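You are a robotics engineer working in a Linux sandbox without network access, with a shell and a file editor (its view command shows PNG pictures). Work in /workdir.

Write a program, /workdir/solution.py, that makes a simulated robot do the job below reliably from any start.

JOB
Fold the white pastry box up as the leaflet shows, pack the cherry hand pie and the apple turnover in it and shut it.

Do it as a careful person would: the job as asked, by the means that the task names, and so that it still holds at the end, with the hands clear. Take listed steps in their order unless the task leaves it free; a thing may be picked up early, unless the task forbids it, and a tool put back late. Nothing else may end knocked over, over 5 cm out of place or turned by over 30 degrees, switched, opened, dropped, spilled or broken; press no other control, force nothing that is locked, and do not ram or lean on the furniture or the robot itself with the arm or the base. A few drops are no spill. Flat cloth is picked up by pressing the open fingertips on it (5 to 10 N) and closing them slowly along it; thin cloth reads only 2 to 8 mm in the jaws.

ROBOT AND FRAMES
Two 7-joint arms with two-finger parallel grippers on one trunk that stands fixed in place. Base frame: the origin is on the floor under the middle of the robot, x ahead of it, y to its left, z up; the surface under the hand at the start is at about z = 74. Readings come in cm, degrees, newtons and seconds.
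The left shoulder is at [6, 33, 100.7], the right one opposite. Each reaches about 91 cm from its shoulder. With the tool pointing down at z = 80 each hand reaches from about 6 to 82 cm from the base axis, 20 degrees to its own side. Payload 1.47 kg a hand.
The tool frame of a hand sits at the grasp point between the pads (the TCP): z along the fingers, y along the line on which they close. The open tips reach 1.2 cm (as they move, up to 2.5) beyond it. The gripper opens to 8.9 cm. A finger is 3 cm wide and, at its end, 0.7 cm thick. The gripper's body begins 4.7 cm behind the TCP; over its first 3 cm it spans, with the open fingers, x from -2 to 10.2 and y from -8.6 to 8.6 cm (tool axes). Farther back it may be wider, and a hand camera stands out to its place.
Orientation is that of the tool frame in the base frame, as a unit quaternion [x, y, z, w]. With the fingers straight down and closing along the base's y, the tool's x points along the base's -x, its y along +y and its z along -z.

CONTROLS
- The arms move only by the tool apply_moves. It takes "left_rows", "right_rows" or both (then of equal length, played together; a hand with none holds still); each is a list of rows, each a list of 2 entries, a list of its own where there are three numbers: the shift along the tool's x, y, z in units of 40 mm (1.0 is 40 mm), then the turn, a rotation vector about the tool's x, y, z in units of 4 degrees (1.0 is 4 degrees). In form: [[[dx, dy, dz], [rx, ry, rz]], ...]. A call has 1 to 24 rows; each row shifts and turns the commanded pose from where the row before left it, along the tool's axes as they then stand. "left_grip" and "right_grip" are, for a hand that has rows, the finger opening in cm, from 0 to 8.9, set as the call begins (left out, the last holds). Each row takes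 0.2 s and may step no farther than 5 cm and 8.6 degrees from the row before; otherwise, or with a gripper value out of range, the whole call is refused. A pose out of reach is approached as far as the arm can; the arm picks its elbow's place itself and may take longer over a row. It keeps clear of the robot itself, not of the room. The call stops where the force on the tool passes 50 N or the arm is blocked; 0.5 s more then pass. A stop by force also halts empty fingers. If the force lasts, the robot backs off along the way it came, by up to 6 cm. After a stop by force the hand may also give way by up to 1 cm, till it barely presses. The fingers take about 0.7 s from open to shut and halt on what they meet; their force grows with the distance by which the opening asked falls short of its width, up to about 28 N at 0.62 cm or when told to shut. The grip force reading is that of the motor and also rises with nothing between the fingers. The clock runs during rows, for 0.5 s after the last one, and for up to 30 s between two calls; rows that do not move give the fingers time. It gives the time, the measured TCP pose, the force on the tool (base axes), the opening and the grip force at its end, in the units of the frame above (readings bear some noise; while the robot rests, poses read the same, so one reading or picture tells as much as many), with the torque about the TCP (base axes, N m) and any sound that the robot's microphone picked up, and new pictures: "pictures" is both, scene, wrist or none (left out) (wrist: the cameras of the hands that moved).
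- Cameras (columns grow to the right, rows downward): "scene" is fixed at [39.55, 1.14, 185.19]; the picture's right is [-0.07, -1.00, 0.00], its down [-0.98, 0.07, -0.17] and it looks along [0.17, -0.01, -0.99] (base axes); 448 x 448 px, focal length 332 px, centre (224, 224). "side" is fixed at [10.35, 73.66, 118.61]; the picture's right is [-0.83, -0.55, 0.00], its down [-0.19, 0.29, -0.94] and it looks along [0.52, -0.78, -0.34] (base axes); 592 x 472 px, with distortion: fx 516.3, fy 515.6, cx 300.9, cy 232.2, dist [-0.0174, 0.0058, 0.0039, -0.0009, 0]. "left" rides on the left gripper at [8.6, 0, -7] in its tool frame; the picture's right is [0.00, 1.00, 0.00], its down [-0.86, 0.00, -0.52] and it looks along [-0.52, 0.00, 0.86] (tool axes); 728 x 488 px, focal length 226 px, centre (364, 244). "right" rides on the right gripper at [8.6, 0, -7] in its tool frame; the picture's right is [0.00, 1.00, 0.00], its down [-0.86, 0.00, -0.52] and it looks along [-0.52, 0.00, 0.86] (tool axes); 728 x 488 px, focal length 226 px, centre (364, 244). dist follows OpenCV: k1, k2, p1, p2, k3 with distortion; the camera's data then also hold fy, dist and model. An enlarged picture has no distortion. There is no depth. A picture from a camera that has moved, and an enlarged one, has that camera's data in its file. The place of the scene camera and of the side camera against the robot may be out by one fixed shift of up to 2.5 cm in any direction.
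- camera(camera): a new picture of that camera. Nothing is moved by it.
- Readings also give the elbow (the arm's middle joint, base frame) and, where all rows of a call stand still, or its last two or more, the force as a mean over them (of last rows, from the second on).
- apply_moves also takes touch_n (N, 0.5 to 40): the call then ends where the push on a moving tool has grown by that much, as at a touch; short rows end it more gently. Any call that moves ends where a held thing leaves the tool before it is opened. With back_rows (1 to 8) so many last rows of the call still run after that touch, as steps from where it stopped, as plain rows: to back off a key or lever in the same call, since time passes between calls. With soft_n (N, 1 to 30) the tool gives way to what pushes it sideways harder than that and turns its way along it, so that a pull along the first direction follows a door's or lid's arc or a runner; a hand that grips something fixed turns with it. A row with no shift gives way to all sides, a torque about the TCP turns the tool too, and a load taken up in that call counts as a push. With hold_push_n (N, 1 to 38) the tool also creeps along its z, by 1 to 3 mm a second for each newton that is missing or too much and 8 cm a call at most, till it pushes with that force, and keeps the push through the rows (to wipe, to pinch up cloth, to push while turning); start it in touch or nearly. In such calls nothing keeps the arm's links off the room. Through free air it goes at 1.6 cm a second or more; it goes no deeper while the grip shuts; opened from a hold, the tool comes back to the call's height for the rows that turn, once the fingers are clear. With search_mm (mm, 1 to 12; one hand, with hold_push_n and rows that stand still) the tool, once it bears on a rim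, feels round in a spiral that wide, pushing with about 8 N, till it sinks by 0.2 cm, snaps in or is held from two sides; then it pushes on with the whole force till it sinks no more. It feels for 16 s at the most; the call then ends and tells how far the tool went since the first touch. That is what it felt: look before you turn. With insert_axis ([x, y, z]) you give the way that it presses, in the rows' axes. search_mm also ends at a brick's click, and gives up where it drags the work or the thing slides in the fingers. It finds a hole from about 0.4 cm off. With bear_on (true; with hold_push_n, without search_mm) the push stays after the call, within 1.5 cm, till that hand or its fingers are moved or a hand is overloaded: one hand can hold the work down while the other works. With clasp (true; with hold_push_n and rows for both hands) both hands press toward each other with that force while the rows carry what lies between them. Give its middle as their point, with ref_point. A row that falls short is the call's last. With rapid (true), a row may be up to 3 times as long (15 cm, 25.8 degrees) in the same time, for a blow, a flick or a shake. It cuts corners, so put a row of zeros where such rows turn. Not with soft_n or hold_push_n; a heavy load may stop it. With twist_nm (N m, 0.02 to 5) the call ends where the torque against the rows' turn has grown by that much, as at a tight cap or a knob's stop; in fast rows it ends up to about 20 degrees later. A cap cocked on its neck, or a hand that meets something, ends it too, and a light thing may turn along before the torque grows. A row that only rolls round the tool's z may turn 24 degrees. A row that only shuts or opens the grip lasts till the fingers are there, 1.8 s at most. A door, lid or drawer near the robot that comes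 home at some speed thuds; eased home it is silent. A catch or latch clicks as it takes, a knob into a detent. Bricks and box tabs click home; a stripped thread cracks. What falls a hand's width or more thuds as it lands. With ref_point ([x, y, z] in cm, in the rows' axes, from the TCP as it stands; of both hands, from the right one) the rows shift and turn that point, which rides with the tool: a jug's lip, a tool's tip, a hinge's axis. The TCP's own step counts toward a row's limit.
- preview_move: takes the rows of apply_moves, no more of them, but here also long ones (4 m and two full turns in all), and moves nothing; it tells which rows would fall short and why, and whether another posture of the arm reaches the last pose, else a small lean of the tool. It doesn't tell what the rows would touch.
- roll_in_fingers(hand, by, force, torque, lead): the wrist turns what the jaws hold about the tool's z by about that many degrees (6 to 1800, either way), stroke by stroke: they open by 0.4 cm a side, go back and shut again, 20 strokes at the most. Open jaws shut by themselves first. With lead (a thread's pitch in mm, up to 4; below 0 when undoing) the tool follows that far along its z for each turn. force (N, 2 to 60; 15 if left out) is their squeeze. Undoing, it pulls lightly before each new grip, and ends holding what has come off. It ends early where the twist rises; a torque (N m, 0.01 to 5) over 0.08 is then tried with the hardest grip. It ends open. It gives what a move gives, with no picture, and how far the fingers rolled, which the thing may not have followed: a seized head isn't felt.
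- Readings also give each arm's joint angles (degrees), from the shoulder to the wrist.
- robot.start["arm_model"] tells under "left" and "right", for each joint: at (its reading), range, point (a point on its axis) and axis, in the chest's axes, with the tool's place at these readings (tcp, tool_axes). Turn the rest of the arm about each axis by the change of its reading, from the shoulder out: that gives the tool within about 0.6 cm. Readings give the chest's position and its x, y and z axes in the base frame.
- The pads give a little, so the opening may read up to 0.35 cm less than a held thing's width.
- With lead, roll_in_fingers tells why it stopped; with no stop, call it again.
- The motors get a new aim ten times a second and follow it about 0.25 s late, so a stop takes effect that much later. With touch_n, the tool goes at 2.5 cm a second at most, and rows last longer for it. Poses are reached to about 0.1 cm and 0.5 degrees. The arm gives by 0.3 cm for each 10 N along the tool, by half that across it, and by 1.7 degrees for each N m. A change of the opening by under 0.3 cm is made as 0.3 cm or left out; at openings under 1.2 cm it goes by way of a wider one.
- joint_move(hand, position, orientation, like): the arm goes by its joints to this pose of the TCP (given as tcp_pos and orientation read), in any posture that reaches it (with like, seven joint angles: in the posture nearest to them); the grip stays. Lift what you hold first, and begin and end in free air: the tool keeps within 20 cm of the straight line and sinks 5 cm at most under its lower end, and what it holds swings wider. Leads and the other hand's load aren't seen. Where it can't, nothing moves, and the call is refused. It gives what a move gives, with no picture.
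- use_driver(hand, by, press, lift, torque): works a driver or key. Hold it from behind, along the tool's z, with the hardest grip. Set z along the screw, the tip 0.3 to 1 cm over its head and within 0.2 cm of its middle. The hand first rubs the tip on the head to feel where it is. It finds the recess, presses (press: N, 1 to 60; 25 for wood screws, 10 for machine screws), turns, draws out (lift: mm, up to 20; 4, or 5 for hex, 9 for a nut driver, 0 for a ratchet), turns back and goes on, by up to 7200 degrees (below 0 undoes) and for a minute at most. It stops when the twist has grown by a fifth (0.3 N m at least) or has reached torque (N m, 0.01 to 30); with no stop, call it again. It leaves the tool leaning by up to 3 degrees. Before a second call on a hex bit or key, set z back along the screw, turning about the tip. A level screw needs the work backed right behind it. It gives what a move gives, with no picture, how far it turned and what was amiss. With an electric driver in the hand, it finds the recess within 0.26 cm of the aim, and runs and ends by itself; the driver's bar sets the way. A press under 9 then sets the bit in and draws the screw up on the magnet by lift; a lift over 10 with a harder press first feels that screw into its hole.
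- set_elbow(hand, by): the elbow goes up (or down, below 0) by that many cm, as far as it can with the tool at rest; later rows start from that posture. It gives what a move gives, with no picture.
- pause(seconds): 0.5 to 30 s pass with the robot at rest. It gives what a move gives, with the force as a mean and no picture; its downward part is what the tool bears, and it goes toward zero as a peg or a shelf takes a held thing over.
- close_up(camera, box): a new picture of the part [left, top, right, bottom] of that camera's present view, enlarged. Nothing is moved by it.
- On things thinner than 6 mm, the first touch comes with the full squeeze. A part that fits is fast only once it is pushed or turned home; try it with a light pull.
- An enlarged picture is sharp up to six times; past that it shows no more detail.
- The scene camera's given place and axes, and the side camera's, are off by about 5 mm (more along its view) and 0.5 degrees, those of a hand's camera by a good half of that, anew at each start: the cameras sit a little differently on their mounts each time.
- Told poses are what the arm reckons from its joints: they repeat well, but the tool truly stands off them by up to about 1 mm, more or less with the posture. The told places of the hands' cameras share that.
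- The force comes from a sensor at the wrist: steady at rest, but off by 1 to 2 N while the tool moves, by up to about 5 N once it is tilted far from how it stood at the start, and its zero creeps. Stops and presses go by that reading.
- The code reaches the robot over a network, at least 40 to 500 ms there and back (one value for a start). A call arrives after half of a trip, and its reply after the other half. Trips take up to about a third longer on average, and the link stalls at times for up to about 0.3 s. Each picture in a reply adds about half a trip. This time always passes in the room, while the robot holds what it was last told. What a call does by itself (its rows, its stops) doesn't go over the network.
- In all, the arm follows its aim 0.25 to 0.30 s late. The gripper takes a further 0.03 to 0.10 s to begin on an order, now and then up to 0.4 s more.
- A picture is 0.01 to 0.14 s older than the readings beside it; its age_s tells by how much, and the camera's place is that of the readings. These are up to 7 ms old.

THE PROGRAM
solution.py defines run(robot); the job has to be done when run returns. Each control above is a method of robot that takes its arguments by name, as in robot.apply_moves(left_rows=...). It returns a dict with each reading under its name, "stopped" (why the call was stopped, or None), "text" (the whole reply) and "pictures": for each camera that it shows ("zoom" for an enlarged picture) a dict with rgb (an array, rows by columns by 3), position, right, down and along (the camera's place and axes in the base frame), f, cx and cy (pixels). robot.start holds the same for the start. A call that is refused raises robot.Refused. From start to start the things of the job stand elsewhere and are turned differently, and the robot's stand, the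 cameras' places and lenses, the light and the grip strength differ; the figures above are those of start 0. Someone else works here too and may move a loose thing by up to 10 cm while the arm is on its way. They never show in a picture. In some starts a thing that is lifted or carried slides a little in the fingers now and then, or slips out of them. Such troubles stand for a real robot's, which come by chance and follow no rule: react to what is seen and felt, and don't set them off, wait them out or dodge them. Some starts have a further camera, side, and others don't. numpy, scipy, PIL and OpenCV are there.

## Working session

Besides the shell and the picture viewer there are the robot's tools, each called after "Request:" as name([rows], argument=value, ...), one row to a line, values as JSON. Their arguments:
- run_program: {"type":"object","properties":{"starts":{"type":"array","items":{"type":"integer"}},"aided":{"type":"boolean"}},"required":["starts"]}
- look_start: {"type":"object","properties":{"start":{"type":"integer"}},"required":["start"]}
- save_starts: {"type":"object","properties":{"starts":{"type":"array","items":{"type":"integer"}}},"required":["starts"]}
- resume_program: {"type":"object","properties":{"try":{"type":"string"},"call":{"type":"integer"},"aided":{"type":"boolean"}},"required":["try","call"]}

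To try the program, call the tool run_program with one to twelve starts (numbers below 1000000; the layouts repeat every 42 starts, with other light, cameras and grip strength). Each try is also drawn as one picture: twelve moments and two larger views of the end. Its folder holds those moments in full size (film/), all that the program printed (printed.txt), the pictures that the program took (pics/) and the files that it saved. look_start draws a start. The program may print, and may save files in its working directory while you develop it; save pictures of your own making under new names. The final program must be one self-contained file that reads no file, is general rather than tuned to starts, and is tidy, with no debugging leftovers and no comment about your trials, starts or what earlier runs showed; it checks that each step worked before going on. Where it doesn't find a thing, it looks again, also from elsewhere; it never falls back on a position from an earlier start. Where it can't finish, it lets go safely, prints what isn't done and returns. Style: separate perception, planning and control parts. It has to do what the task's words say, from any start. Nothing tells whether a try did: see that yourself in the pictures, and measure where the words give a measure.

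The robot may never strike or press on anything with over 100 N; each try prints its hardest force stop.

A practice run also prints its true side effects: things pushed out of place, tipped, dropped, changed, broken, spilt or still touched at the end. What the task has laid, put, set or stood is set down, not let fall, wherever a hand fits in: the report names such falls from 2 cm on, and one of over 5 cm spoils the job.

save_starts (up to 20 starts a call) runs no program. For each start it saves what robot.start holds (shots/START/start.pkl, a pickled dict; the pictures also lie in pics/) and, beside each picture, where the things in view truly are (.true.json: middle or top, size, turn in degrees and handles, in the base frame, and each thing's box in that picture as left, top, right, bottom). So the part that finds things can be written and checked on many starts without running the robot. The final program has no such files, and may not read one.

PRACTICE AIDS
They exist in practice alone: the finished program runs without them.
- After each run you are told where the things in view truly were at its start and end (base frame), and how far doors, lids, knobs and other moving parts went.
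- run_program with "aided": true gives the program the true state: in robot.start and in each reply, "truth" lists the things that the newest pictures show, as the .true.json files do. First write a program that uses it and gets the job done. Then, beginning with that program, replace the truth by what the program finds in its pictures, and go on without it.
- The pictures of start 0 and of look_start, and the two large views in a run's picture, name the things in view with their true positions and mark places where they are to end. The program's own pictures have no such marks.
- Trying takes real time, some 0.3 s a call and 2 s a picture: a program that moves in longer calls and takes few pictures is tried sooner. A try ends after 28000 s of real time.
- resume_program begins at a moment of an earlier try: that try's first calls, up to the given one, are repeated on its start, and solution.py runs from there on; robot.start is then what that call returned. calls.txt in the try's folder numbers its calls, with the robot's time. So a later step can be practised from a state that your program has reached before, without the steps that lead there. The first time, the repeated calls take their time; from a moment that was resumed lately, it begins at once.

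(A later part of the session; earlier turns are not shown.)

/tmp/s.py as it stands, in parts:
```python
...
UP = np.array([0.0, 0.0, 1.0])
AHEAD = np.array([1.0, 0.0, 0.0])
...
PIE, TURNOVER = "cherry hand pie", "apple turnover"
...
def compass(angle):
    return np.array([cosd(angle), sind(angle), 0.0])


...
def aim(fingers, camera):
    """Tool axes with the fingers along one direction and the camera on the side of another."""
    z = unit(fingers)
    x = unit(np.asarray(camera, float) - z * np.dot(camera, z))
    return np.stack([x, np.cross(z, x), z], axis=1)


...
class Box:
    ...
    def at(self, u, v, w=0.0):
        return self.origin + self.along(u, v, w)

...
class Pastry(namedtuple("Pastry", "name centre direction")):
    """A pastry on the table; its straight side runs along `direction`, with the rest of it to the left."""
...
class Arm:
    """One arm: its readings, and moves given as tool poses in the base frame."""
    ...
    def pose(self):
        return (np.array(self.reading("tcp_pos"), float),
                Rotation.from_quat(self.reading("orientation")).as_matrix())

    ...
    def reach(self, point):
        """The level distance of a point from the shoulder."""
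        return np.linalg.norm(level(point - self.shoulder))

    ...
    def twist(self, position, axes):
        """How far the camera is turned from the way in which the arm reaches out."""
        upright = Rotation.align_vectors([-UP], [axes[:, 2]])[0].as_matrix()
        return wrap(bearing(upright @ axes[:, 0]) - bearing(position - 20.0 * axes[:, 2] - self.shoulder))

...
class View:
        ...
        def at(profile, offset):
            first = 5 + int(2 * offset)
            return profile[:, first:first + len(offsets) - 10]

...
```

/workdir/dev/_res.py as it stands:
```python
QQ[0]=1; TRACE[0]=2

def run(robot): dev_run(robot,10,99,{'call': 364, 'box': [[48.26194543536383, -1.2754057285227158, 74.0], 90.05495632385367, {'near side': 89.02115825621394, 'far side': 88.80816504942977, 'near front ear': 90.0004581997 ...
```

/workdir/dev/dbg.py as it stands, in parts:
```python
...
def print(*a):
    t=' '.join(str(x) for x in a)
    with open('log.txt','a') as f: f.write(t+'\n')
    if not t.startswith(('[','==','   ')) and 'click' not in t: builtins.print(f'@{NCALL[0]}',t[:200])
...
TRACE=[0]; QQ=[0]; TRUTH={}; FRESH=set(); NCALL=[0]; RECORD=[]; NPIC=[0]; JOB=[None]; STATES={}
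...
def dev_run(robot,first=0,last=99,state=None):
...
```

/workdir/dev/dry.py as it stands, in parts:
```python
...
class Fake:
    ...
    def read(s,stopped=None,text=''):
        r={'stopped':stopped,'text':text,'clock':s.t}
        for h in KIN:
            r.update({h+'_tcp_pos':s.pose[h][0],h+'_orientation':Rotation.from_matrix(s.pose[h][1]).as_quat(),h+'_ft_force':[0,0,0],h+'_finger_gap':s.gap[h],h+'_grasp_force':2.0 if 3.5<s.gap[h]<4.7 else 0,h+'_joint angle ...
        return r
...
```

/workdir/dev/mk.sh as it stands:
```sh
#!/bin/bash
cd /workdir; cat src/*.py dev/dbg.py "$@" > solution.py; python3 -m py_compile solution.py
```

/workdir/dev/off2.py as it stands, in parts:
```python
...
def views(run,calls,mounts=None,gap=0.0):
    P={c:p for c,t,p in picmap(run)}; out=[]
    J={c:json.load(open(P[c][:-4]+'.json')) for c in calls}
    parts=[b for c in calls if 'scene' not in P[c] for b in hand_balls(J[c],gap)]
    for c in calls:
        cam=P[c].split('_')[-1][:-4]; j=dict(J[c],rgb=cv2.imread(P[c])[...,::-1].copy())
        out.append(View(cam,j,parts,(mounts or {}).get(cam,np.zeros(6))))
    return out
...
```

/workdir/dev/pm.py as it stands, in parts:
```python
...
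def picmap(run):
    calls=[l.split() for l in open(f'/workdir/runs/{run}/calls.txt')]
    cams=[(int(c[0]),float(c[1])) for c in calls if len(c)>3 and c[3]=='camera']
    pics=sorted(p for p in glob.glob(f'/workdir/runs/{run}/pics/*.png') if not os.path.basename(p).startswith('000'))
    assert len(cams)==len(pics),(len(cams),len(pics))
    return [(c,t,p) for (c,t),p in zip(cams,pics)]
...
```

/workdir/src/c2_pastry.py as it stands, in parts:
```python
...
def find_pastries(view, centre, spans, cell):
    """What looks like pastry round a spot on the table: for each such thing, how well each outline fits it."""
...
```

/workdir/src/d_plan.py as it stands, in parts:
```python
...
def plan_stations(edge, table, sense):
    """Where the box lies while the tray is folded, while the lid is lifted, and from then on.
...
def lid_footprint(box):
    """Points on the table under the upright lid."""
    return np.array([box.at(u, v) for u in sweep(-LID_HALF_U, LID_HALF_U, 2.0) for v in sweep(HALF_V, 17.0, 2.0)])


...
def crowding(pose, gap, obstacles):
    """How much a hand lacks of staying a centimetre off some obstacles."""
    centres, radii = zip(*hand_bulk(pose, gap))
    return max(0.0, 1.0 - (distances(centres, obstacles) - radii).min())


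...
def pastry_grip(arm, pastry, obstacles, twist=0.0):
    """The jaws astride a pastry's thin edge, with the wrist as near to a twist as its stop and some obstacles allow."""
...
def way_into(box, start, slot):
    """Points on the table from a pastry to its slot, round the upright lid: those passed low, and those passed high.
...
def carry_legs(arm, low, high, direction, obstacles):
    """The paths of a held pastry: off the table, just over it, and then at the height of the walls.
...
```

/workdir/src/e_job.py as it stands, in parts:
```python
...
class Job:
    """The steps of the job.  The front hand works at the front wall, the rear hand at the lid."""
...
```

```bash
cd /workdir; sed -n 400,730p src/e_job.py; cat dev/dbg.py
```

```text
        def press_tabs(box):
            """Press on the rim while the jaws shut, to bring the tabs over their slots, and part, to let them in."""
            self.holder, pusher = None, rim_press_pose(box)
            aside = shifted(pusher, box.along(-3.0, 10.0, 5.0))
            self.rear.move(self.rear.route(aside, self.table + 14.0))
            self.rear.move([shifted(pusher, 2.0 * UP), pusher], 2.5)
            self.rear.shift(-1.8 * UP, 0.15, touch_n=3.0)
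            for _ in range(12):
                self.rear.shift(-0.3 * UP, 0.15, settle=1)
                for gap in (0.0, 0.95):
                    if not clicked() and self.rear.force[2] > 14.0:
                        self.front.stay(4, grip=gap)
                if clicked() or self.rear.force[2] > 36.0:
                    break
            self.rear.move([shifted(pusher, UP), aside], 2.0)

        def clicked():
            return self.body.clicks >= 2

        self.work(bend, lambda: self.angle("rim") + self.angle("inner wall") > 28.0, "the inner wall stays straight")
        self.work(roll, lambda: clicked() and self.angle("front wall") > 82.0, "the tabs do not click home")
        self.box.angles.update(dict.fromkeys(TRAY, 90.0))
        self.free -= TRAY

    # ----- the lid -----

    def raise_back_wall(self):
        def lift(attempt):
            self.hold(self.front)
            box, arm, start = self.box, self.rear, max(0.0, self.angle("back wall") - 4.0)
            arm.travel(shifted(lid_lift_pose(box, start), box.along(-1.0, 2.8)), self.table + 8.0 + 0.4 * start)
            arm.move([lid_lift_pose(box, slope) for slope in sweep(start, 92.0, 3.5)], STEADY, settle=15 + 20 * attempt)
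            arm.move([lid_lift_pose(box, slope) for slope in sweep(92.0, 35.0, 6.0)], 1.5)
            arm.shift(box.along(-3.0, 5.0))
            self.expect({"back wall": 27.0})
            self.look()

        for side in (NEAR, FAR):
            self.work(lambda attempt: self.fold_ear(side, BACK, 168.0, 94.0, 10 + 15 * attempt),
                      lambda: self.angle(EAR[side, BACK]) > 86.0, f"the {EAR[side, BACK]} does not stay in")
        self.station = self.stations.lid
        self.work(lift, lambda: self.angle("back wall") > 17.0, "the back wall falls flat again", CARRIED)

    def turn_panel(self, crease, grip, top, rest):
        """Pinch a panel of the raised lid and turn it about its crease; it springs back to about `rest`."""
        self.hold(self.front)
        box, arm, start = self.box, self.rear, self.angle(crease)
        first = grip(box, start)
        arm.move(arm.route(shifted(first, -7.0 * first[1][:, 2]), self.table + 18.0), grip=5.0)
        arm.move(first, 1.5)
        arm.stay(grip=0.0)
        arm.move([grip(box, angle) for angle in sweep(start, top, 7.0)], 1.0, settle=5)
        arm.move([grip(box, angle) for angle in sweep(top, rest, 8.0)], 1.0)
        arm.stay(2, grip=3.5)
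        arm.shift(-6.0 * arm.pose[1][:, 2], 2.0)
        self.expect({crease: rest})
        self.look()

    def fold_lid(self):
        def limp_wings():
            return [side for side in (NEAR, FAR) if self.angle(WING[side]) < 88.0]

        def fold_wings(attempt):
            """Lay the lid flat on the table with one hand and sweep its wings over with the other."""
            box, arm, slope = self.box, self.rear, lid_slope(self.box)
            arm.move(arm.route(look_pose(arm, box, 30.0, 18.0), self.table + 18.0))
            self.holder = None
            self.front.move(self.front.route(lid_press_pose(box, slope + 15.0), self.table + 16.0))
            self.front.move([lid_press_pose(box, angle) for angle in sweep(slope + 15.0, 3.0, 6.0)], SLOW)
            self.front.bear(15.0)
            for side in limp_wings():
                start = max(0.0, self.angle(WING[side]) - 10.0)
                arm.travel(shifted(wing_pose(box, side, start), 2.0 * side * box.u), self.table + 12.0)
                arm.move([wing_pose(box, side, angle) for angle in sweep(start, 172.0, 6.0)], 1.0,
                         settle=8 + 20 * attempt)
                arm.move([wing_pose(box, side, angle) for angle in sweep(172.0, 70.0, 10.0)], 1.5)
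                self.expect({WING[side]: 95.0})
            arm.shift(box.along(0.0, 2.0, 15.0))
            self.front.move([lid_press_pose(box, angle) for angle in sweep(8.0, 40.0, 8.0)], STEADY)
            self.expect({"back wall": 0.8 * self.angle("back wall")})
            self.look()

        self.work(lambda attempt: self.turn_panel(WING[FAR], wing_grip, 85.0, 44.0),
                  lambda: self.angle(WING[FAR]) > 28.0, "the far wing stays flat")
        self.work(lambda attempt: self.turn_panel("flap", flap_grip, 110.0 + 10.0 * attempt, 60.0),
                  lambda: self.angle("flap") > 48.0, "the flap does not stay up")
        self.work(fold_wings, lambda: not limp_wings(), "the wings do not stay up", DRAGGED)

    def steady_tray(self):
        """Set the front hand against the front wall, so that the tray does not slide when the lid is pushed."""
        stop = backstop_pose(self.box, FRONT)
        self.front.travel(shifted(stop, -1.5 * self.box.v), self.table + 14.0)
        self.front.move(stop, SLOW)

    def stand_lid(self):
        def crease(attempt):
            """Push the lid upright and, unless the back wall lags behind, on over the tray; then let it come back."""
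            box, arm, slope = self.box, self.rear, min(lid_slope(self.box), 42.0) - 2.0
            self.steady_tray()
            arm.travel(shifted(lid_end_pose(box, slope), 5.0 * box.v), self.table + max(22.0, 0.6 * lid_slope(box)))
            over = [(back, 3.0, 14.6, 40.0) for back in sweep(50.0, 90.0, 4.0)]
            if self.angle("back wall") > self.angle("lid"):
                over += [(90.0, lid, 12.0, np.interp(lid, [0.0, 60.0], [40.0, 20.0])) for lid in sweep(3.0, 70.0, 3.0)]
            path = [lid_end_pose(box, angle) for angle in sweep(slope, 45.0, 4.0)]
            if arm.move(path + [lid_face_pose(box, *place) for place in over], 1.2, settle=2, touch_n=25.0):
                raise Trouble("the wings catch on the tray")
            arm.stay(5 + 9 * attempt)
            arm.move([lid_face_pose(box, *place) for place in np.linspace(over[-1], (40.0, 30.0, 12.0, 40.0), 10)], 1.5)
            arm.shift(4.0 * box.v)
            self.front.shift(-1.5 * box.v)
            self.expect({"back wall": 46.0, "lid": 37.0})
            self.look()

        self.station = self.stations.packing
        self.work(crease, lambda: self.angle("back wall") + self.angle("lid") > 62.0,
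                  "the lid does not stay up", CARRIED)

    # ----- the pastries -----

    def hand_for(self, name):
        return min(self.body.arms, key=lambda arm: arm.reach(self.pastries[name].centre))

    def spot(self, name, arm):
        """Look for a pastry from where a hand is, and then from elsewhere.  Gives all pastries that show with it."""
        found = self.eyes.pastries([self.eyes.view(arm.name)], self.pastries, self.table, self.pastries[name].centre)
        for y in SURVEY_PLACES:
            if name in found:
                break
            self.overlook(y)
            found = self.eyes.pastries(self.eyes.overview(), self.pastries, self.table)
        if name not in found:
            raise Trouble(f"the {name} is not to be seen")
        return found

    def stays_put(self, name, arm, distance):
        """Look for a pastry from over it.  Returns whether it still lies there, with the hand at the ready."""
        before, (position, _) = self.pastries[name], arm.pose
        self.pastries[name] = self.spot(name, arm)[name]
        return max(map(np.linalg.norm, (self.pastries[name].centre - before.centre, arm.pose[0] - position))) < distance

    def hover(self, arm, pose, grip):
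        """Bring a hand to a pose over the table.  From high up it goes by its joints, to arrive with the elbow up."""
        if arm.tip[2] > self.table + 30.0:
            arm.straighten(arm.raised(pose, self.table + 33.0))
        by_lid = self.lid_stands() and np.linalg.norm(level(pose[0] - self.box.at(0.0, 5.0))) < 22.0
        arm.move(arm.route(pose, self.table + (33.0 if by_lid else 12.0)), grip=grip)

    def fetch(self, name, reach):
        """Rake a pastry in till it lies within some reach of a shoulder, with room round it for the hand."""
        def at_hand():
            hand, pastry = self.hand_for(name), self.pastries[name]
            return (hand.reach(pastry.centre) <= reach
                    and crowding(pastry_grip(hand, pastry, self.standing), PASTRY_GAP, self.standing) < 2.0)

        if at_hand():
            return
        for _ in range(7):
            arm = self.hand_for(name)
            self.hover(arm, peer_pose(arm, self.pastries[name].centre), 3.0)
            if self.stays_put(name, arm, 3.0):
                if at_hand():
                    return
                self.rake(arm, name)
        raise Trouble(f"the {name} cannot be drawn into reach")

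    def pick(self, name, twist):
        """Take a pastry up gently.  Returns the hand that holds it."""
        for _ in range(6):
            self.fetch(name, ARM_REACH + 2.0)
            arm = self.hand_for(name)
            grip = pastry_grip(arm, self.pastries[name], self.obstacles(), twist(arm))
            self.hover(arm, shifted(grip, 10.0 * UP), PASTRY_GAP)
            if not self.stays_put(name, arm, 2.5):
                continue
            grip = pastry_grip(arm, self.pastries[name], self.obstacles(), arm.twist(*arm.pose))
            arm.move(arm.glide(arm.pose, shifted(grip, 7.0 * UP)), 2.5)
            if not arm.move(grip, SLOW, touch_n=2.5) and arm.close_gently(6.1, 9):
                return arm
            arm.stay(grip=PASTRY_GAP)
            arm.shift(10.0 * UP)
        raise Trouble(f"the {name} cannot be taken up")

    def rake(self, arm, name):
        pastry = self.pastries[name]
        start, end = rake_path(arm, pastry)
        arm.move(arm.route(shifted(start, 2.5 * UP), self.table + 6.0))
        if not arm.move(start, SLOW, touch_n=2.5):
            arm.move(end, 1.0)
            self.pastries[name] = pastry._replace(centre=pastry.centre + 0.85 * (end[0] - start[0]))
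            arm.shift(1.5 * unit(start[0] - end[0]) + 0.5 * UP, 2.0)
        arm.shift(4.0 * UP)

    def set_down(self, arm, name, legs, floor):
        """Carry the held pastry and lay it down; if something lies under it there, take it back to where it was.

        Gives whether it was still held at the end, and the pastries that show then.
        """
        start, passed = arm.pose, []
        try:
            for leg in legs:
                arm.move(leg, 2.0, loaded=True)
                passed += leg
                arm.raise_elbow(25.0)
        except Trouble as trouble:
            print(f"The {name} was not carried all the way, as {trouble}.")
        if arm.squeeze > 0.8 and not arm.lower(start[0][2] + floor):
            arm.move([arm.raised(arm.pose, start[0][2] + 7.0), *reversed(passed)], 2.0)
            arm.lower(start[0][2])
        held = arm.squeeze > 0.8
        arm.stay(2, grip=arm.gap + 1.0)
        self.pastries[name] = Pastry(name, level(arm.pose[0]) + self.table * UP, arm.pose[1][:, 0])
        arm.move(arm.raised(arm.pose, start[0][2] + 11.0), 2.5)
        found = self.spot(name, arm)
        self.pastries.update(found)
        return held, found

    def park(self, name, areas):
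        arm, obstacles = self.pick(name, lambda hand: 0.0), self.obstacles()
        spot = parking_spot(arm, self.pastries[name], areas + blank_areas(self.box), self.edge, obstacles)
        direction = pastry_grip(arm, spot, obstacles, arm.twist(*arm.pose))[1][:, 0]
        self.set_down(arm, name, carry_legs(arm, [arm.pose[0], spot.centre], [], direction, obstacles), 0.05)

    def slot_for(self, name):
        other = PIE if name == TURNOVER else TURNOVER
        half = -self.packed.get(other, 0) or first_half(self.box, self.pastries[name], self.pastries[other])
        return self.box.at(SLOT_U * half, SLOT_V)

    def note_packed(self, pastry):
        self.packed[pastry.name] = FAR if self.box.local(pastry.centre)[0] > 0.0 else NEAR

    def pack(self, name):
        def put_in(_):
            box, slot = self.box, self.slot_for(name)
            self.take_stock(38.0)
            try:
                arm = self.pick(name, lambda hand: hand.twist(slot, aim(-UP, -box.v)))
            except Trouble:
                if not lies_inside(box, self.pastries[name], -0.3):
                    raise
                print(f"The {name} stays where it lies in the box.")
                self.note_packed(self.pastries[name])
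                return
            legs = carry_legs(arm, *way_into(box, arm.pose[0], slot), -box.v, self.obstacles())
            held, found = self.set_down(arm, name, legs, CARD + 0.05)
            self.look(*self.body.arms)
            if held and lies_inside(self.box, found[name]):
                for pastry in found.values():
                    self.packed.pop(pastry.name, None)
                    if lies_inside(self.box, pastry):
                        self.note_packed(pastry)

        self.work(put_in, lambda: name in self.packed, f"the {name} is not in the box", tries=4)

    # ----- shutting -----

    def is_shut(self):
        """Whether the lid lies on the walls and no pastry shows under it."""
        if self.angle("back wall") < 80.0 or self.angle("lid") < 85.0:
            return False
        found = self.eyes.pastries([self.eyes.view(self.front.name)], self.pastries, self.table, self.box.origin)
        return not any(lies_inside(self.box, pastry, -0.3) for pastry in found.values())

    def lower_lid(self):
        """Push the back wall upright first, so that the wings pass the ears, and then the lid over the tray."""
        box, back, lid = self.box, self.angle("back wall"), self.angle("lid")
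        tilt = max(22.0, 102.0 - back - lid)
        way = [*np.linspace((back, lid, 2.0, tilt), (90.0, max(lid, 48.0), 2.0, 22.0), 10),
               (90.0, max(lid, 60.0), 3.5, 20.0), (90.0, 66.0, 6.0, 20.0), (90.0, 66.0, 12.0, 20.0)]
        path = [lid_face_pose(box, *place, camera=-1) for place in way]
        self.steady_tray()
        overhang = LID_LENGTH * max(0.0, cosd(back + lid))
        self.rear.travel(shifted(path[0], (overhang + 3.5) * box.v), self.table + 33.0)
        if self.rear.move(path, 0.8, settle=2, touch_n=25.0):
            raise Trouble("the wings catch on the tray")

    def shut(self):
        def tuck(attempt):
            if attempt:
                self.loose.update(self.free)
            self.look(*self.body.arms)
            self.stand_lid()
            self.place(self.station, ROUGHLY)
            box = self.box
            self.lower_lid()
            self.front.shift(box.along(0.0, -4.0, 10.0))
            self.front.move(tuck_pose(box, 62.0, 40.0))
            self.front.move([tuck_pose(box, 66.0, flap) for flap in sweep(50.0, 72.0, 4.0)], SLOW)
            stop = backstop_pose(box, BACK)
            self.rear.move([shifted(self.rear.pose, box.along(0.0, 4.0, 4.0)), shifted(stop, box.along(0.0, 2.0, 8.0)),
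                            shifted(stop, 2.0 * box.v)])
            self.rear.move(stop, 0.5)
            way = ((66.0, 90.0), (68.0, 104.0), (76.0, 104.0), (81.0, 100.0), (81.0, 88.0))
            self.front.move([tuck_pose(box, lid, flap) for lid, flap in way], 0.3, settle=1)
            self.front.shift(box.along(0.0, -2.0, 0.2), 0.5)
            self.rear.shift(box.along(0.0, 6.0, 8.0))
            self.front.shift(box.along(0.0, -3.0, 9.0))
            self.front.move([pose_at(box.at(0.0, -6.0, height), aim(-UP, -box.v)) for height in (14.0, 10.0)])
            self.front.move(pose_at(box.at(0.0, -6.0, 5.3), aim(-UP, -box.v)), 0.3, touch_n=8.0)
            self.expect({"back wall": 88.0, "lid": 92.0, "flap": 87.0})
            self.look()

        for name in self.pastries:
            self.pack(name)
        self.repeat(tuck, self.is_shut, "the lid does not stay shut")

    def let_go(self):
        try:
            self.back_off()
        except Trouble as trouble:
            print(f"The hands are not clear, as {trouble}.")


def run(robot):
    job = Job(robot)
    for index, (_, step) in enumerate(job.steps):
        try:
            step()
        except Trouble as trouble:
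            job.let_go()
            print(f"Stopped, as {trouble}. Not done: {'; '.join(name for name, _ in job.steps[index:])}.")
            return
    print("The box is folded, packed and shut.")
# ---------------- development aids ----------------
import pickle, time, builtins
def print(*a):
    t=' '.join(str(x) for x in a)
    with open('log.txt','a') as f: f.write(t+'\n')
    if not t.startswith(('[','==','   ')) and 'click' not in t: builtins.print(f'@{NCALL[0]}',t[:200])
np.set_printoptions(precision=1, suppress=True, linewidth=200)
SHORT={'near side':'NS','far side':'FS','near front ear':'NFE','far front ear':'FFE','near back ear':'NBE','far back ear':'FBE','front wall':'FW','rim':'WT','inner wall':'IW','back wall':'BW','lid':'LID','flap':'FL','near wing':'NW','far wing':'FWG'}
TRACE=[0]; QQ=[0]; TRUTH={}; FRESH=set(); NCALL=[0]; RECORD=[]; NPIC=[0]; JOB=[None]; STATES={}
def _note(rep):
    if rep.get('truth'): FRESH.clear()
    for t in rep.get('truth',[]) or []:
        k=t['name'].replace('white pastry box ',''); TRUTH[k]=t; FRESH.add(k)
_call=Body.call
def _dcall(self,control,**a):
    NCALL[0]+=1
    if TRACE[0]>1 and control=='apply_moves': a['pictures']='scene'
    if control in('joint_move','set_elbow'): q0=self.readings[a['hand']+'_joint angles']; t0=self.readings['clock']
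    rep=_call(self,control,**a); _note(rep)
    if TRACE[0]>1 and control=='apply_moves': NPIC[0]+=len(rep['pictures'])
    if TRACE[0] and control=='apply_moves' and JOB[0].box:
        b=JOB[0].box; t=''
        for arm in self.arms:
            if arm.name+'_rows' in a: t+=f" {'F' if arm is JOB[0].front else 'R'} tip {b.local(arm.tip)} f {arm.force@b.axes} gap {arm.gap:.2f}/{arm.squeeze:.1f} n={len(a[arm.name+'_rows'])}"+(f" q {np.round(arm.reading('joint angles')).astype(int)}" if QQ[0] else '')
        if TRACE[0]>1: tb=true_box(); t+=' | '+show(tb,LAST[1]); LAST[1]=tb
        print(f"   {NCALL[0]}{t} {(rep['stopped'] or '')[:60]}")
    if control in('joint_move','set_elbow'):
        print(f"[{NCALL[0]}] {control} {a['hand']} {np.round(q0).astype(int)} -> {np.round(rep[a['hand']+'_joint angles']).astype(int)} dt {rep['clock']-t0:.1f} {rep['stopped'] or ''}")
    if control=='camera':
        NPIC[0]+=1; rep['pictures'][a['camera']]['n']=NPIC[0]
    for line in rep.get('text','').split('\n'):
        if any(w in line for w in ('thud','heard','out of reach')): print('  !!',NCALL[0],line[:150].replace('approached as far as the arm can',''))
    return rep
Body.call=_dcall
def truth_name(crease,sense):
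    n={'rim':'wall top','flap':'lid flap'}.get(crease,crease).replace('wing','lid wing')
    return n.replace('near','left' if sense>0 else 'right').replace('far','right' if sense>0 else 'left')
def true_box(prior=None,fresh=None):
    t=TRUTH['white pastry box']; b=Box([*t['centre'][:2],74.0],t['yaw']+90,prior and prior.angles)
    for c in CREASES:
        k=truth_name(c,b.sense)
        if k in (fresh if fresh is not None else TRUTH) and 'now' in TRUTH[k]: b.angles[c]=TRUTH[k]['now']
    return b
def show(b,ref=None):
    return f"({b.origin[0]:.1f},{b.origin[1]:.1f},{b.heading:.0f}) "+' '.join(f"{SHORT[c]}={b.angles[c]:.0f}" for c in CREASES if abs(b.angles[c]-(ref.angles[c] if ref else 0))>2.5)
def true_pastry(name):
    t=TRUTH[name]; return Pastry(name,np.array([*t['centre'][:2],74.0]),compass(t['yaw']))
def record(kind,pics,**more):
    RECORD.append(dict(kind=kind,call=NCALL[0],pics=[p['n'] for p in pics],truth={k:dict(v) for k,v in TRUTH.items()},readings={k:v for k,v in JOB[0].body.readings.items() if k not in('pictures','truth','text','arm_model')},**more))
    pickle.dump(RECORD,open('record.pkl','wb'))
def plain(b): return (b.origin.tolist(),b.heading,dict(b.angles))
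LAST=[None,None]
_view,_measure,_search,_past,_cal=Eyes.view,Eyes.measure,Eyes.search,Eyes.pastries,Eyes.calibrate
def _dview(self,camera):
    v=_view(self,camera); v.n=NPIC[0]; v.fresh=set(FRESH); return v
def _rec(kind,views,**more):
    record(kind,[{'n':v.n} for v in views],mounts=dict(JOB[0].eyes.mounts),fresh=set().union(*[v.fresh for v in views]),**more)
def versus(b,views):
    if b is None: return 'NONE'
    t=f"q {judge(b,[v for v in views if v.camera!='scene'])[1]:.2f}"
    if not TRUTH: return t
    fresh=set().union(*[v.fresh for v in views]); tb=true_box(); d=tb.local(b.origin)
    bad=[f"{SHORT[c]}={b.angles[c]:.0f}/{tb.angles[c]:.0f}" for c in CREASES if truth_name(c,tb.sense) in fresh and abs(b.angles[c]-tb.angles[c])>(12 if c in('rim','inner wall','flap') else 5)]
    if np.abs(d[:2]).max()>0.4 or abs(wrap(b.heading-tb.heading))>1.2: bad.append('POSE')
    return t+f" err {d[0]:+.2f} {d[1]:+.2f} {wrap(b.heading-tb.heading):+.1f} "+('BAD '+' '.join(bad) if bad else '')
def _dmeasure(expected,loose,free,views):
    t=time.process_time(); b=_measure(expected,loose,free,views); t=time.process_time()-t
    _rec('measure',views,expected=plain(expected),loose=set(loose),free=set(free),got=b and plain(b))
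    print(f"[{NCALL[0]}] {JOB[0].body.readings['clock']:.0f}s {''.join(v.camera[0] for v in views)} {show(b,LAST[0]) if b else ''} | {versus(b,views)} cpu {t:.1f}"); LAST[0]=Box(*plain(b)) if b else LAST[0]; return b
def _dsearch(shape,loose,views):
    t=time.process_time(); b=_search(shape,loose,views); t=time.process_time()-t
    _rec('search',views,expected=plain(shape),loose=set(loose),got=b and plain(b))
    print(f"[{NCALL[0]}] search {show(b) if b else ''} | {versus(b,views)} cpu {t:.1f}"); return b
def _dcal(self,blank,views):
    b=_cal(self,blank,views); _rec('calibrate',views,expected=plain(blank))
    print(f"[{NCALL[0]}] calibrate {show(b) if b else ''} | {versus(b,views)} each {[round(float(judge(b or blank,[v])[1]),2) for v in views]}"); return b
def _dpast(views,known,table,around=None):
    P=_past(views,known,table,around); _rec('pastries',views,known={n:(p.centre,p.direction) for n,p in known.items()},around=around); t=''
    for n,p in P.items():
        t+=f" {n[0]} {p.centre[:2]} {bearing(p.direction):.0f}"
        if n in TRUTH:
            q=true_pastry(n); e=np.linalg.norm(level(p.centre-q.centre)); a=wrap(bearing(p.direction)-bearing(q.direction)); t+=f" err {e:.1f} {a:+.0f}"+(' BAD' if e>1.5 or abs(a)>15 else '')
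    print(f"[{NCALL[0]}] pastries{t}"); return P
Eyes.view,Eyes.calibrate=_dview,_dcal
Eyes.measure,Eyes.search,Eyes.pastries=map(staticmethod,(_dmeasure,_dsearch,_dpast))
def dev_run(robot,first=0,last=99,state=None):
    _note(robot.start); job=JOB[0]=Job(robot)
    if state:
        job.box=Box(*state['box']); job.edge=state['edge']; job.front,job.rear=job.body.arms[::-job.box.sense]
        job.stations=plan_stations(job.edge,job.table,job.box.sense); job.holder=state['holder'] and getattr(job.body,state['holder'])
        job.pastries={n:Pastry(n,*map(np.array,p)) for n,p in state['pastries'].items()}; NCALL[0]=state['call']
        if first>5: job.free-=TRAY
        job.packed={k:int(np.sign(v)) for k,v in state.get('packed',{}).items()}
        job.body.table_corner=(job.edge,job.table); job.station=job.stations[0 if first<7 else 1 if first<9 else 2]
        if state.get('mounts'): job.eyes.mounts={k:np.array(v) for k,v in state['mounts'].items()}
    for i,(name,step) in list(enumerate(job.steps+[('end',None)]))[first:last+2]:
        if job.box:
            STATES[i]=dict(call=NCALL[0],box=plain(job.box),edge=job.edge,packed={k:float(v) for k,v in job.packed.items()},holder=job.holder and job.holder.name,pastries={n:(p.centre.tolist(),p.direction.tolist()) for n,p in job.pastries.items()},mounts={k:v.tolist() for k,v in getattr(job.eyes,'mounts',{}).items()})
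            pickle.dump(STATES,open('states.pkl','wb'))
        if i>last or step is None: break
        print(f"== {i} {name} @{NCALL[0]}"+(f" edge {job.edge:.1f} table {job.table:.2f}" if i==1 else ''))
        try: step()
        except Trouble as t:
            job.let_go(); print('STOPPED',t); return
    print('DONE')
```

```bash
cd /workdir; cat > /tmp/san.py <<'EOF'
exec(open('/workdir/dev/off2.py').read())
import time
class FB:
    readings={}
def mkarm(name,side,pose,gap=4.6):
    b=FB(); b.readings={}
    a=Arm(b,name,side)
    b.readings.update({f'{name}_tcp_pos':pose[0].tolist(),f'{name}_orientation':Rotation.from_matrix(pose[1]).as_quat().tolist(),f'{name}_finger_gap':gap,f'{name}_joint angles':[0,0,0,90,0,70,side*a.twist(*pose)]})
    return a
for edge in (28,33,38,41.5):
  for sense in (1,-1):
    st=plan_stations(edge,74.,sense); box=st.packing; box.angles.update({'back wall':46,'lid':37})
    standing=np.array([(x,y,74.) for x in np.arange(edge+40,edge+48) for y in np.arange(20,36)])
    obs=np.concatenate([standing,lid_footprint(box)])
    for c in ((edge+30,30),(edge+25,-35),(edge+8,-40),(edge+8,42),(edge+32,0),(edge+32,-14),(edge+32,14)):
        p=Pastry(PIE,np.array([*c,74.]),compass(40))
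        side=1 if c[1]>0 else -1
        a=mkarm('left' if side>0 else 'right',side,(np.array([45.,38*side,112]),aim(-UP,AHEAD)))
        slot=box.at(-3.6,-0.8)
        t=time.time()
        g=pastry_grip(a,p,obs,a.twist(slot,aim(-UP,-box.v)))
        a=mkarm(a.name,side,g)
        legs=carry_legs(a,*way_into(box,g[0],slot),-box.v,obs)
        cr=[max(crowding(q,4.6,standing) for q in l) for l in legs]; cl=[max(crowding(q,4.6,lid_footprint(box)) for q in l) for l in legs]
        tw=[a.twist(*q) for l in legs for q in l]
        print(edge,sense,c,'n',[len(l) for l in legs],'crowd',np.array(cr),np.array(cl),'twist',round(min(tw)),round(max(tw)),'reach',round(max(a.reach(q[0]) for l in legs for q in l)),f'{time.time()-t:.2f}s')
EOF
python3 /tmp/san.py
```

```text
28 1 (58, 30) n [1, 14, 4] crowd [0. 0. 0.] [0. 0. 0.] twist -137 -36 reach 64 0.02s
28 1 (53, -35) n [1, 11, 2] crowd [0. 0. 0.] [0. 0. 0.] twist -138 -88 reach 47 0.01s
28 1 (36, -40) n [1, 10, 2] crowd [0. 0. 0.] [0. 0. 0.] twist -127 -77 reach 39 0.01s
28 1 (36, 42) n [1, 25, 4] crowd [0. 0. 0.] [0. 0. 0.] twist -107 23 reach 64 0.05s
28 1 (60, 0) n [1, 10, 4] crowd [0. 0. 0.] [0. 0. 0.] twist -127 9 reach 63 0.01s
28 1 (60, -14) n [1, 9, 2] crowd [0. 0. 0.] [0. 0. 0.] twist -127 21 reach 57 0.01s
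28 1 (60, 14) n [1, 10, 4] crowd [0. 0. 0.] [0.1 0.1 0. ] twist -121 -36 reach 64 0.01s
28 -1 (58, 30) n [1, 12, 2] crowd [0.8 0.8 0. ] [0. 0. 0.] twist 43 127 reach 52 0.01s
28 -1 (53, -35) n [1, 17, 4] crowd [0. 0. 0.] [0. 0. 0.] twist 36 92 reach 64 0.03s
28 -1 (36, -40) n [1, 22, 4] crowd [0. 0. 0.] [0. 0. 0.] twist 36 103 reach 64 0.04s
28 -1 (36, 42) n [1, 11, 2] crowd [0. 0. 0.] [0. 0. 0.] twist 23 127 reach 39 0.01s
28 -1 (60, 0) n [1, 7, 4] crowd [0. 0. 0.] [0. 0. 0.] twist 9 59 reach 64 0.01s
28 -1 (60, -14) n [1, 10, 4] crowd [0. 0. 0.] [0. 0. 0.] twist 21 71 reach 64 0.01s
28 -1 (60, 14) n [1, 13, 2] crowd [0. 0. 0.] [0. 0. 0.] twist -121 127 reach 57 0.01s
33 1 (63, 30) n [1, 13, 4] crowd [0. 0. 0.] [0. 0. 0.] twist -137 -43 reach 65 0.02s
33 1 (58, -35) n [1, 12, 2] crowd [0. 0. 0.] [0. 0. 0.] twist -138 -88 reach 52 0.01s
33 1 (41, -40) n [1, 11, 2] crowd [0. 0. 0.] [0. 0. 0.] twist -129 -79 reach 45 0.01s
33 1 (41, 42) n [1, 24, 4] crowd [0. 0. 0.] [0. 0. 0.] twist -104 26 reach 65 0.04s
33 1 (65, 0) n [1, 10, 2] crowd [0. 0. 0.] [0. 0. 0.] twist -127 11 reach 68 0.01s
33 1 (65, -14) n [1, 9, 2] crowd [0. 0. 0.] [0. 0. 0.] twist -127 22 reach 62 0.01s
33 1 (65, 14) n [1, 9, 4] crowd [0. 0. 0.] [0.1 0.1 0. ] twist -122 -43 reach 65 0.01s
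33 -1 (63, 30) n [1, 12, 2] crowd [0.8 0.8 0. ] [0. 0. 0.] twist 43 127 reach 57 0.01s
33 -1 (58, -35) n [1, 15, 4] crowd [0. 0. 0.] [0. 0. 0.] twist 42 92 reach 65 0.02s
33 -1 (41, -40) n [1, 21, 4] crowd [0. 0. 0.] [0. 0. 0.] twist 43 101 reach 65 0.03s
33 -1 (41, 42) n [1, 12, 2] crowd [0. 0. 0.] [0. 0. 0.] twist 26 127 reach 45 0.01s
33 -1 (65, 0) n [1, 7, 2] crowd [0. 0. 0.] [0. 0. 0.] twist 11 61 reach 68 0.01s
33 -1 (65, -14) n [1, 9, 4] crowd [0. 0. 0.] [0. 0. 0.] twist 22 72 reach 65 0.01s
33 -1 (65, 14) n [1, 13, 2] crowd [0. 0. 0.] [0. 0. 0.] twist -122 127 reach 62 0.01s
38 1 (68, 30) n [1, 12, 4] crowd [0. 0. 0.] [0. 0. 0.] twist -137 -48 reach 66 0.01s
38 1 (63, -35) n [1, 13, 2] crowd [0. 0. 0.] [0. 0. 0.] twist -138 -86 reach 57 0.02s
38 1 (46, -40) n [1, 12, 2] crowd [0. 0. 0.] [0. 0. 0.] twist -130 -78 reach 51 0.01s
38 1 (46, 42) n [1, 22, 4] crowd [0. 0. 0.] [0. 0. 0.] twist -101 27 reach 66 0.04s
38 1 (70, 0) n [1, 10, 2] crowd [0. 0. 0.] [0. 0. 0.] twist -127 13 reach 72 0.01s
38 1 (70, -14) n [1, 10, 2] crowd [0. 0. 0.] [0. 0. 0.] twist -127 23 reach 67 0.01s
38 1 (70, 14) n [1, 8, 4] crowd [0. 0. 0.] [0. 0. 0.] twist -123 -48 reach 67 0.01s
38 -1 (68, 30) n [1, 13, 2] crowd [0.8 0.8 0. ] [0. 0. 0.] twist 43 127 reach 62 0.02s
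38 -1 (63, -35) n [1, 13, 4] crowd [0. 0. 0.] [0. 0. 0.] twist 42 90 reach 66 0.02s
38 -1 (46, -40) n [1, 19, 4] crowd [0. 0. 0.] [0. 0. 0.] twist 48 98 reach 66 0.03s
38 -1 (46, 42) n [1, 13, 2] crowd [0. 0. 0.] [0. 0. 0.] twist 27 127 reach 51 0.02s
38 -1 (70, 0) n [1, 7, 2] crowd [0. 0. 0.] [0. 0. 0.] twist 13 61 reach 72 0.01s
38 -1 (70, -14) n [1, 8, 4] crowd [0. 0. 0.] [0. 0. 0.] twist 23 72 reach 67 0.01s
38 -1 (70, 14) n [1, 14, 2] crowd [0. 0. 0.] [0. 0. 0.] twist -123 127 reach 67 0.01s
41.5 1 (71.5, 30) n [1, 12, 4] crowd [0. 0. 0.] [0. 0. 0.] twist -137 -49 reach 67 0.01s
41.5 1 (66.5, -35) n [1, 13, 2] crowd [0. 0. 0.] [0. 0. 0.] twist -138 -84 reach 61 0.02s
41.5 1 (49.5, -40) n [1, 13, 2] crowd [0. 0. 0.] [0. 0. 0.] twist -131 -76 reach 55 0.02s
41.5 1 (49.5, 42) n [1, 21, 4] crowd [0. 0. 0.] [0. 0. 0.] twist -97 28 reach 67 0.03s
41.5 1 (73.5, 0) n [1, 10, 2] crowd [0. 0. 0.] [0. 0. 0.] twist -124 14 reach 75 0.01s
41.5 1 (73.5, -14) n [1, 15, 2] crowd [0. 0. 0.] [0. 0. 0.] twist -124 24 reach 70 0.02s
41.5 1 (73.5, 14) n [1, 8, 4] crowd [0. 0. 0.] [0. 0. 0.] twist -124 -49 reach 70 0.01s
41.5 -1 (71.5, 30) n [1, 12, 2] crowd [0.8 0.8 0. ] [0. 0. 0.] twist 43 124 reach 66 0.01s
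41.5 -1 (66.5, -35) n [1, 11, 4] crowd [0. 0. 0.] [0. 0. 0.] twist 42 87 reach 67 0.01s
41.5 -1 (49.5, -40) n [1, 17, 4] crowd [0. 0. 0.] [0. 0. 0.] twist 49 95 reach 67 0.02s
41.5 -1 (49.5, 42) n [1, 13, 2] crowd [0. 0. 0.] [0. 0. 0.] twist 28 124 reach 55 0.02s
41.5 -1 (73.5, 0) n [1, 6, 2] crowd [0. 0. 0.] [0. 0. 0.] twist 14 59 reach 75 0.01s
41.5 -1 (73.5, -14) n [1, 7, 4] crowd [0. 0. 0.] [0. 0. 0.] twist 24 70 reach 70 0.01s
41.5 -1 (73.5, 14) n [1, 19, 2] crowd [0. 0. 0.] [0. 0. 0.] twist -124 124 reach 70 0.03s
```

```bash
cd /workdir; ls runs | tail -15; python3 - <<'EOF'
exec(open('/workdir/dev/off2.py').read())
for s in range(20,30):
    run=f'/workdir/runs/069_start{s}'
    pm=picmap(run); print(s,[(c,p.split('_')[-1]) for c,t,p in pm[-3:]])
EOF
cat dev/pm.py; cat dev/rep.sh; cat dev/res.py; cat dev/res2.py
```

```text
067_start48
067_start52
067_start58
068_start19
069_start20
069_start21
069_start22
069_start23
069_start24
069_start25
069_start26
069_start27
069_start28
069_start29
070_start20
#!/usr/bin/env python3
"""dev/pm.py RUN FIRSTCALL LASTCALL OUT [cols] [camera]: mosaic of the program's pictures with their call numbers"""
import sys,glob,os,cv2,numpy as np
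def picmap(run):
    calls=[l.split() for l in open(f'/workdir/runs/{run}/calls.txt')]
    cams=[(int(c[0]),float(c[1])) for c in calls if len(c)>3 and c[3]=='camera']
    pics=sorted(p for p in glob.glob(f'/workdir/runs/{run}/pics/*.png') if not os.path.basename(p).startswith('000'))
    assert len(cams)==len(pics),(len(cams),len(pics))
    return [(c,t,p) for (c,t),p in zip(cams,pics)]
if __name__=='__main__':
    run,a,b,out=sys.argv[1],int(sys.argv[2]),int(sys.argv[3]),sys.argv[4]
    cols=int(sys.argv[5]) if len(sys.argv)>5 else 4
    cam=sys.argv[6] if len(sys.argv)>6 else ''
    W=1600//cols; H=W*488//728
    tiles=[]
    for c,t,p in picmap(run):
        if a<=c<=b and cam in os.path.basename(p):
            im=cv2.imread(p); s=min(W/im.shape[1],H/im.shape[0]); im=cv2.resize(im,None,fx=s,fy=s,interpolation=cv2.INTER_AREA)
            tile=np.zeros((H,W,3),np.uint8); tile[:im.shape[0],:im.shape[1]]=im[:H,:W]
            cv2.putText(tile,f'{c} {t:.0f}s {os.path.basename(p)[:-4]}',(3,14),0,0.5,(0,255,255),1); tiles.append(tile)
    while len(tiles)%cols: tiles.append(np.zeros((H,W,3),np.uint8))
    cv2.imwrite(out,np.vstack([np.hstack(tiles[i:i+cols]) for i in range(0,len(tiles),cols)]))
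#!/bin/bash
# brief report of runs: problems only
for d in /workdir/runs/$1_start*; do echo "--- $(basename $d)"; grep -E "BAD|NONE|Trying|STOPPED|DONE|search|!!|keeps|was not" $d/log.txt | grep -v "^\[5\]" | cut -c1-${2:-170}; done
#!/usr/bin/env python3
"""dev/res.py TRY STEP [LAST] [eyes]: build a solution.py that resumes at a step"""
import os,sys,pickle,subprocess
t,step=sys.argv[1],int(sys.argv[2]); last=int(sys.argv[3]) if len(sys.argv)>3 else 99
st=pickle.load(open(f'/workdir/runs/{t}/states.pkl','rb'))[step]
def clean(x):
    if isinstance(x,dict): return {k:clean(v) for k,v in x.items()}
    if isinstance(x,(list,tuple)): return [clean(v) for v in x]
    if hasattr(x,'item'): return x.item()
    return x
open('/workdir/dev/_res.py','w').write(f"QQ[0]={int(os.environ.get('QQ',0))}; TRACE[0]={int(os.environ.get('TRACE',0))}\ndef run(robot): dev_run(robot,{step},{last},{clean(st)!r})\n")
subprocess.run(['/workdir/dev/mk.sh','dev/_res.py']); print('resume',t,'call',st['call'])
"""helper: build a resume harness for a run without states.pkl"""
import subprocess
exec(open('/workdir/dev/off2.py').read())
A0=dict.fromkeys(CREASES,90.0); A0.update({'back wall':46,'lid':37,'flap':60,'near wing':95,'far wing':95,'near back ear':94,'far back ear':94})
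def clean(x):
    if isinstance(x,dict): return {k:clean(v) for k,v in x.items()}
    if isinstance(x,(list,tuple,np.ndarray)): return [clean(v) for v in x]
    if hasattr(x,'item'): return x.item()
    return x
def state(run,start,call,edge,pastries,packed,sense=1,angles={}):
    M=calibrated(run,*start); st=plan_stations(edge,74.0,sense).packing
    b=Eyes.measure(Box(st.origin,st.heading,{**A0,**angles}),{'back wall','lid'},set(CREASES)-TRAY,views(run,[call-1,call],M)); print(show(b))
    return clean(dict(call=call,box=(b.origin,b.heading,b.angles),edge=edge,packed=packed,holder=None,mounts=M,
        pastries={n:((x,y,74.0),compass(a)) for n,(x,y,a) in pastries.items()}))
def build(step,st,trace=2,qq=1,last=99,extra=''):
    open('/workdir/dev/_res.py','w').write(f"QQ[0]={qq}; TRACE[0]={trace}\n{extra}\ndef run(robot): dev_run(robot,{step},{last},{st!r})\n")
    subprocess.run(['/workdir/dev/mk.sh','dev/_res.py'])Traceback (most recent call last):
  File "<stdin>", line 4, in <module>
  File "/workdir/dev/pm.py", line 5, in picmap
    calls=[l.split() for l in open(f'/workdir/runs/{run}/calls.txt')]
                              ~~~~^^^^^^^^^^^^^^^^^^^^^^^^^^^^^^^^^^
FileNotFoundError: [Errno 2] No such file or directory: '/workdir/runs//workdir/runs/069_start20/calls.txt'
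```

```bash
cd /workdir; python3 - <<'EOF'
exec(open('/workdir/dev/off2.py').read())
import re
for s in range(20,30):
    run=f'069_start{s}'
    pm=picmap(run); 
    cs=[c for c,t,p in pm[-2:]]
    V=views(run,cs)
    # approximate box: between the two cameras
    mid=(V[0].eye+V[1].eye)/2; mid[0]-=7; mid[2]=74
    out=[]
    for v in V:
        f=find_pastries(v,mid,(13.,13.),0.18)
        out.append((v.camera,[(round(float(x[PIE][0]),1),x[PIE][1].centre[:2]-mid[:2]) for x in f]))
    print(s,mid,out)
EOF
```

```text
20 [48.6 -1.8 74. ] [('left', [(10.8, array([-4. ,  0.3])), (21.0, array([3.2, 0.2]))]), ('right', [(7.9, array([-3.6, -0.2])), (19.5, array([ 3.6, -0.4]))])]
21 [43.6 -5.8 74. ] [('left', []), ('right', [])]
22 [48.5 -2.1 74. ] [('left', []), ('right', [])]
23 [52.3 -1.9 74. ] [('left', []), ('right', [])]
24 [39.2 10.4 74. ] [('left', []), ('right', [])]
25 [51.9  2.9 74. ] [('left', []), ('right', [])]
26 [51.9  2.6 74. ] [('left', []), ('right', [])]
27 [43.9 -6.4 74. ] [('left', []), ('right', [])]
28 [ 39.2 -11.6  74. ] [('left', [(14.0, array([-3.3, -0.9])), (24.8, array([5.4, 1.1]))]), ('right', [(10.3, array([-3.6, -1.1])), (22.5, array([4.8, 0.9]))])]
29 [ 38.9 -10.7  74. ] [('left', []), ('right', [])]
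```

```bash
cd /workdir; cat > dev/e31.py <<'EOF'
_pack=Job.pack
def _dpack(self,name):
    TRACE[0]=1; QQ[0]=1
    _pack(self,name)
Job.pack=_dpack
_stock=Job.take_stock
def _dstock(self,y):
    v=_stock(self,y); s=self.standing
    print(f"[{NCALL[0]}] standing {len(s)}"+(f" x {s[:,0].min():.0f}..{s[:,0].max():.0f} y {s[:,1].min():.0f}..{s[:,1].max():.0f}" if len(s) else '')); return v
Job.take_stock=_dstock
def run(robot): dev_run(robot)
EOF
dev/mk.sh dev/e31.py
```

```text
(no output)
```

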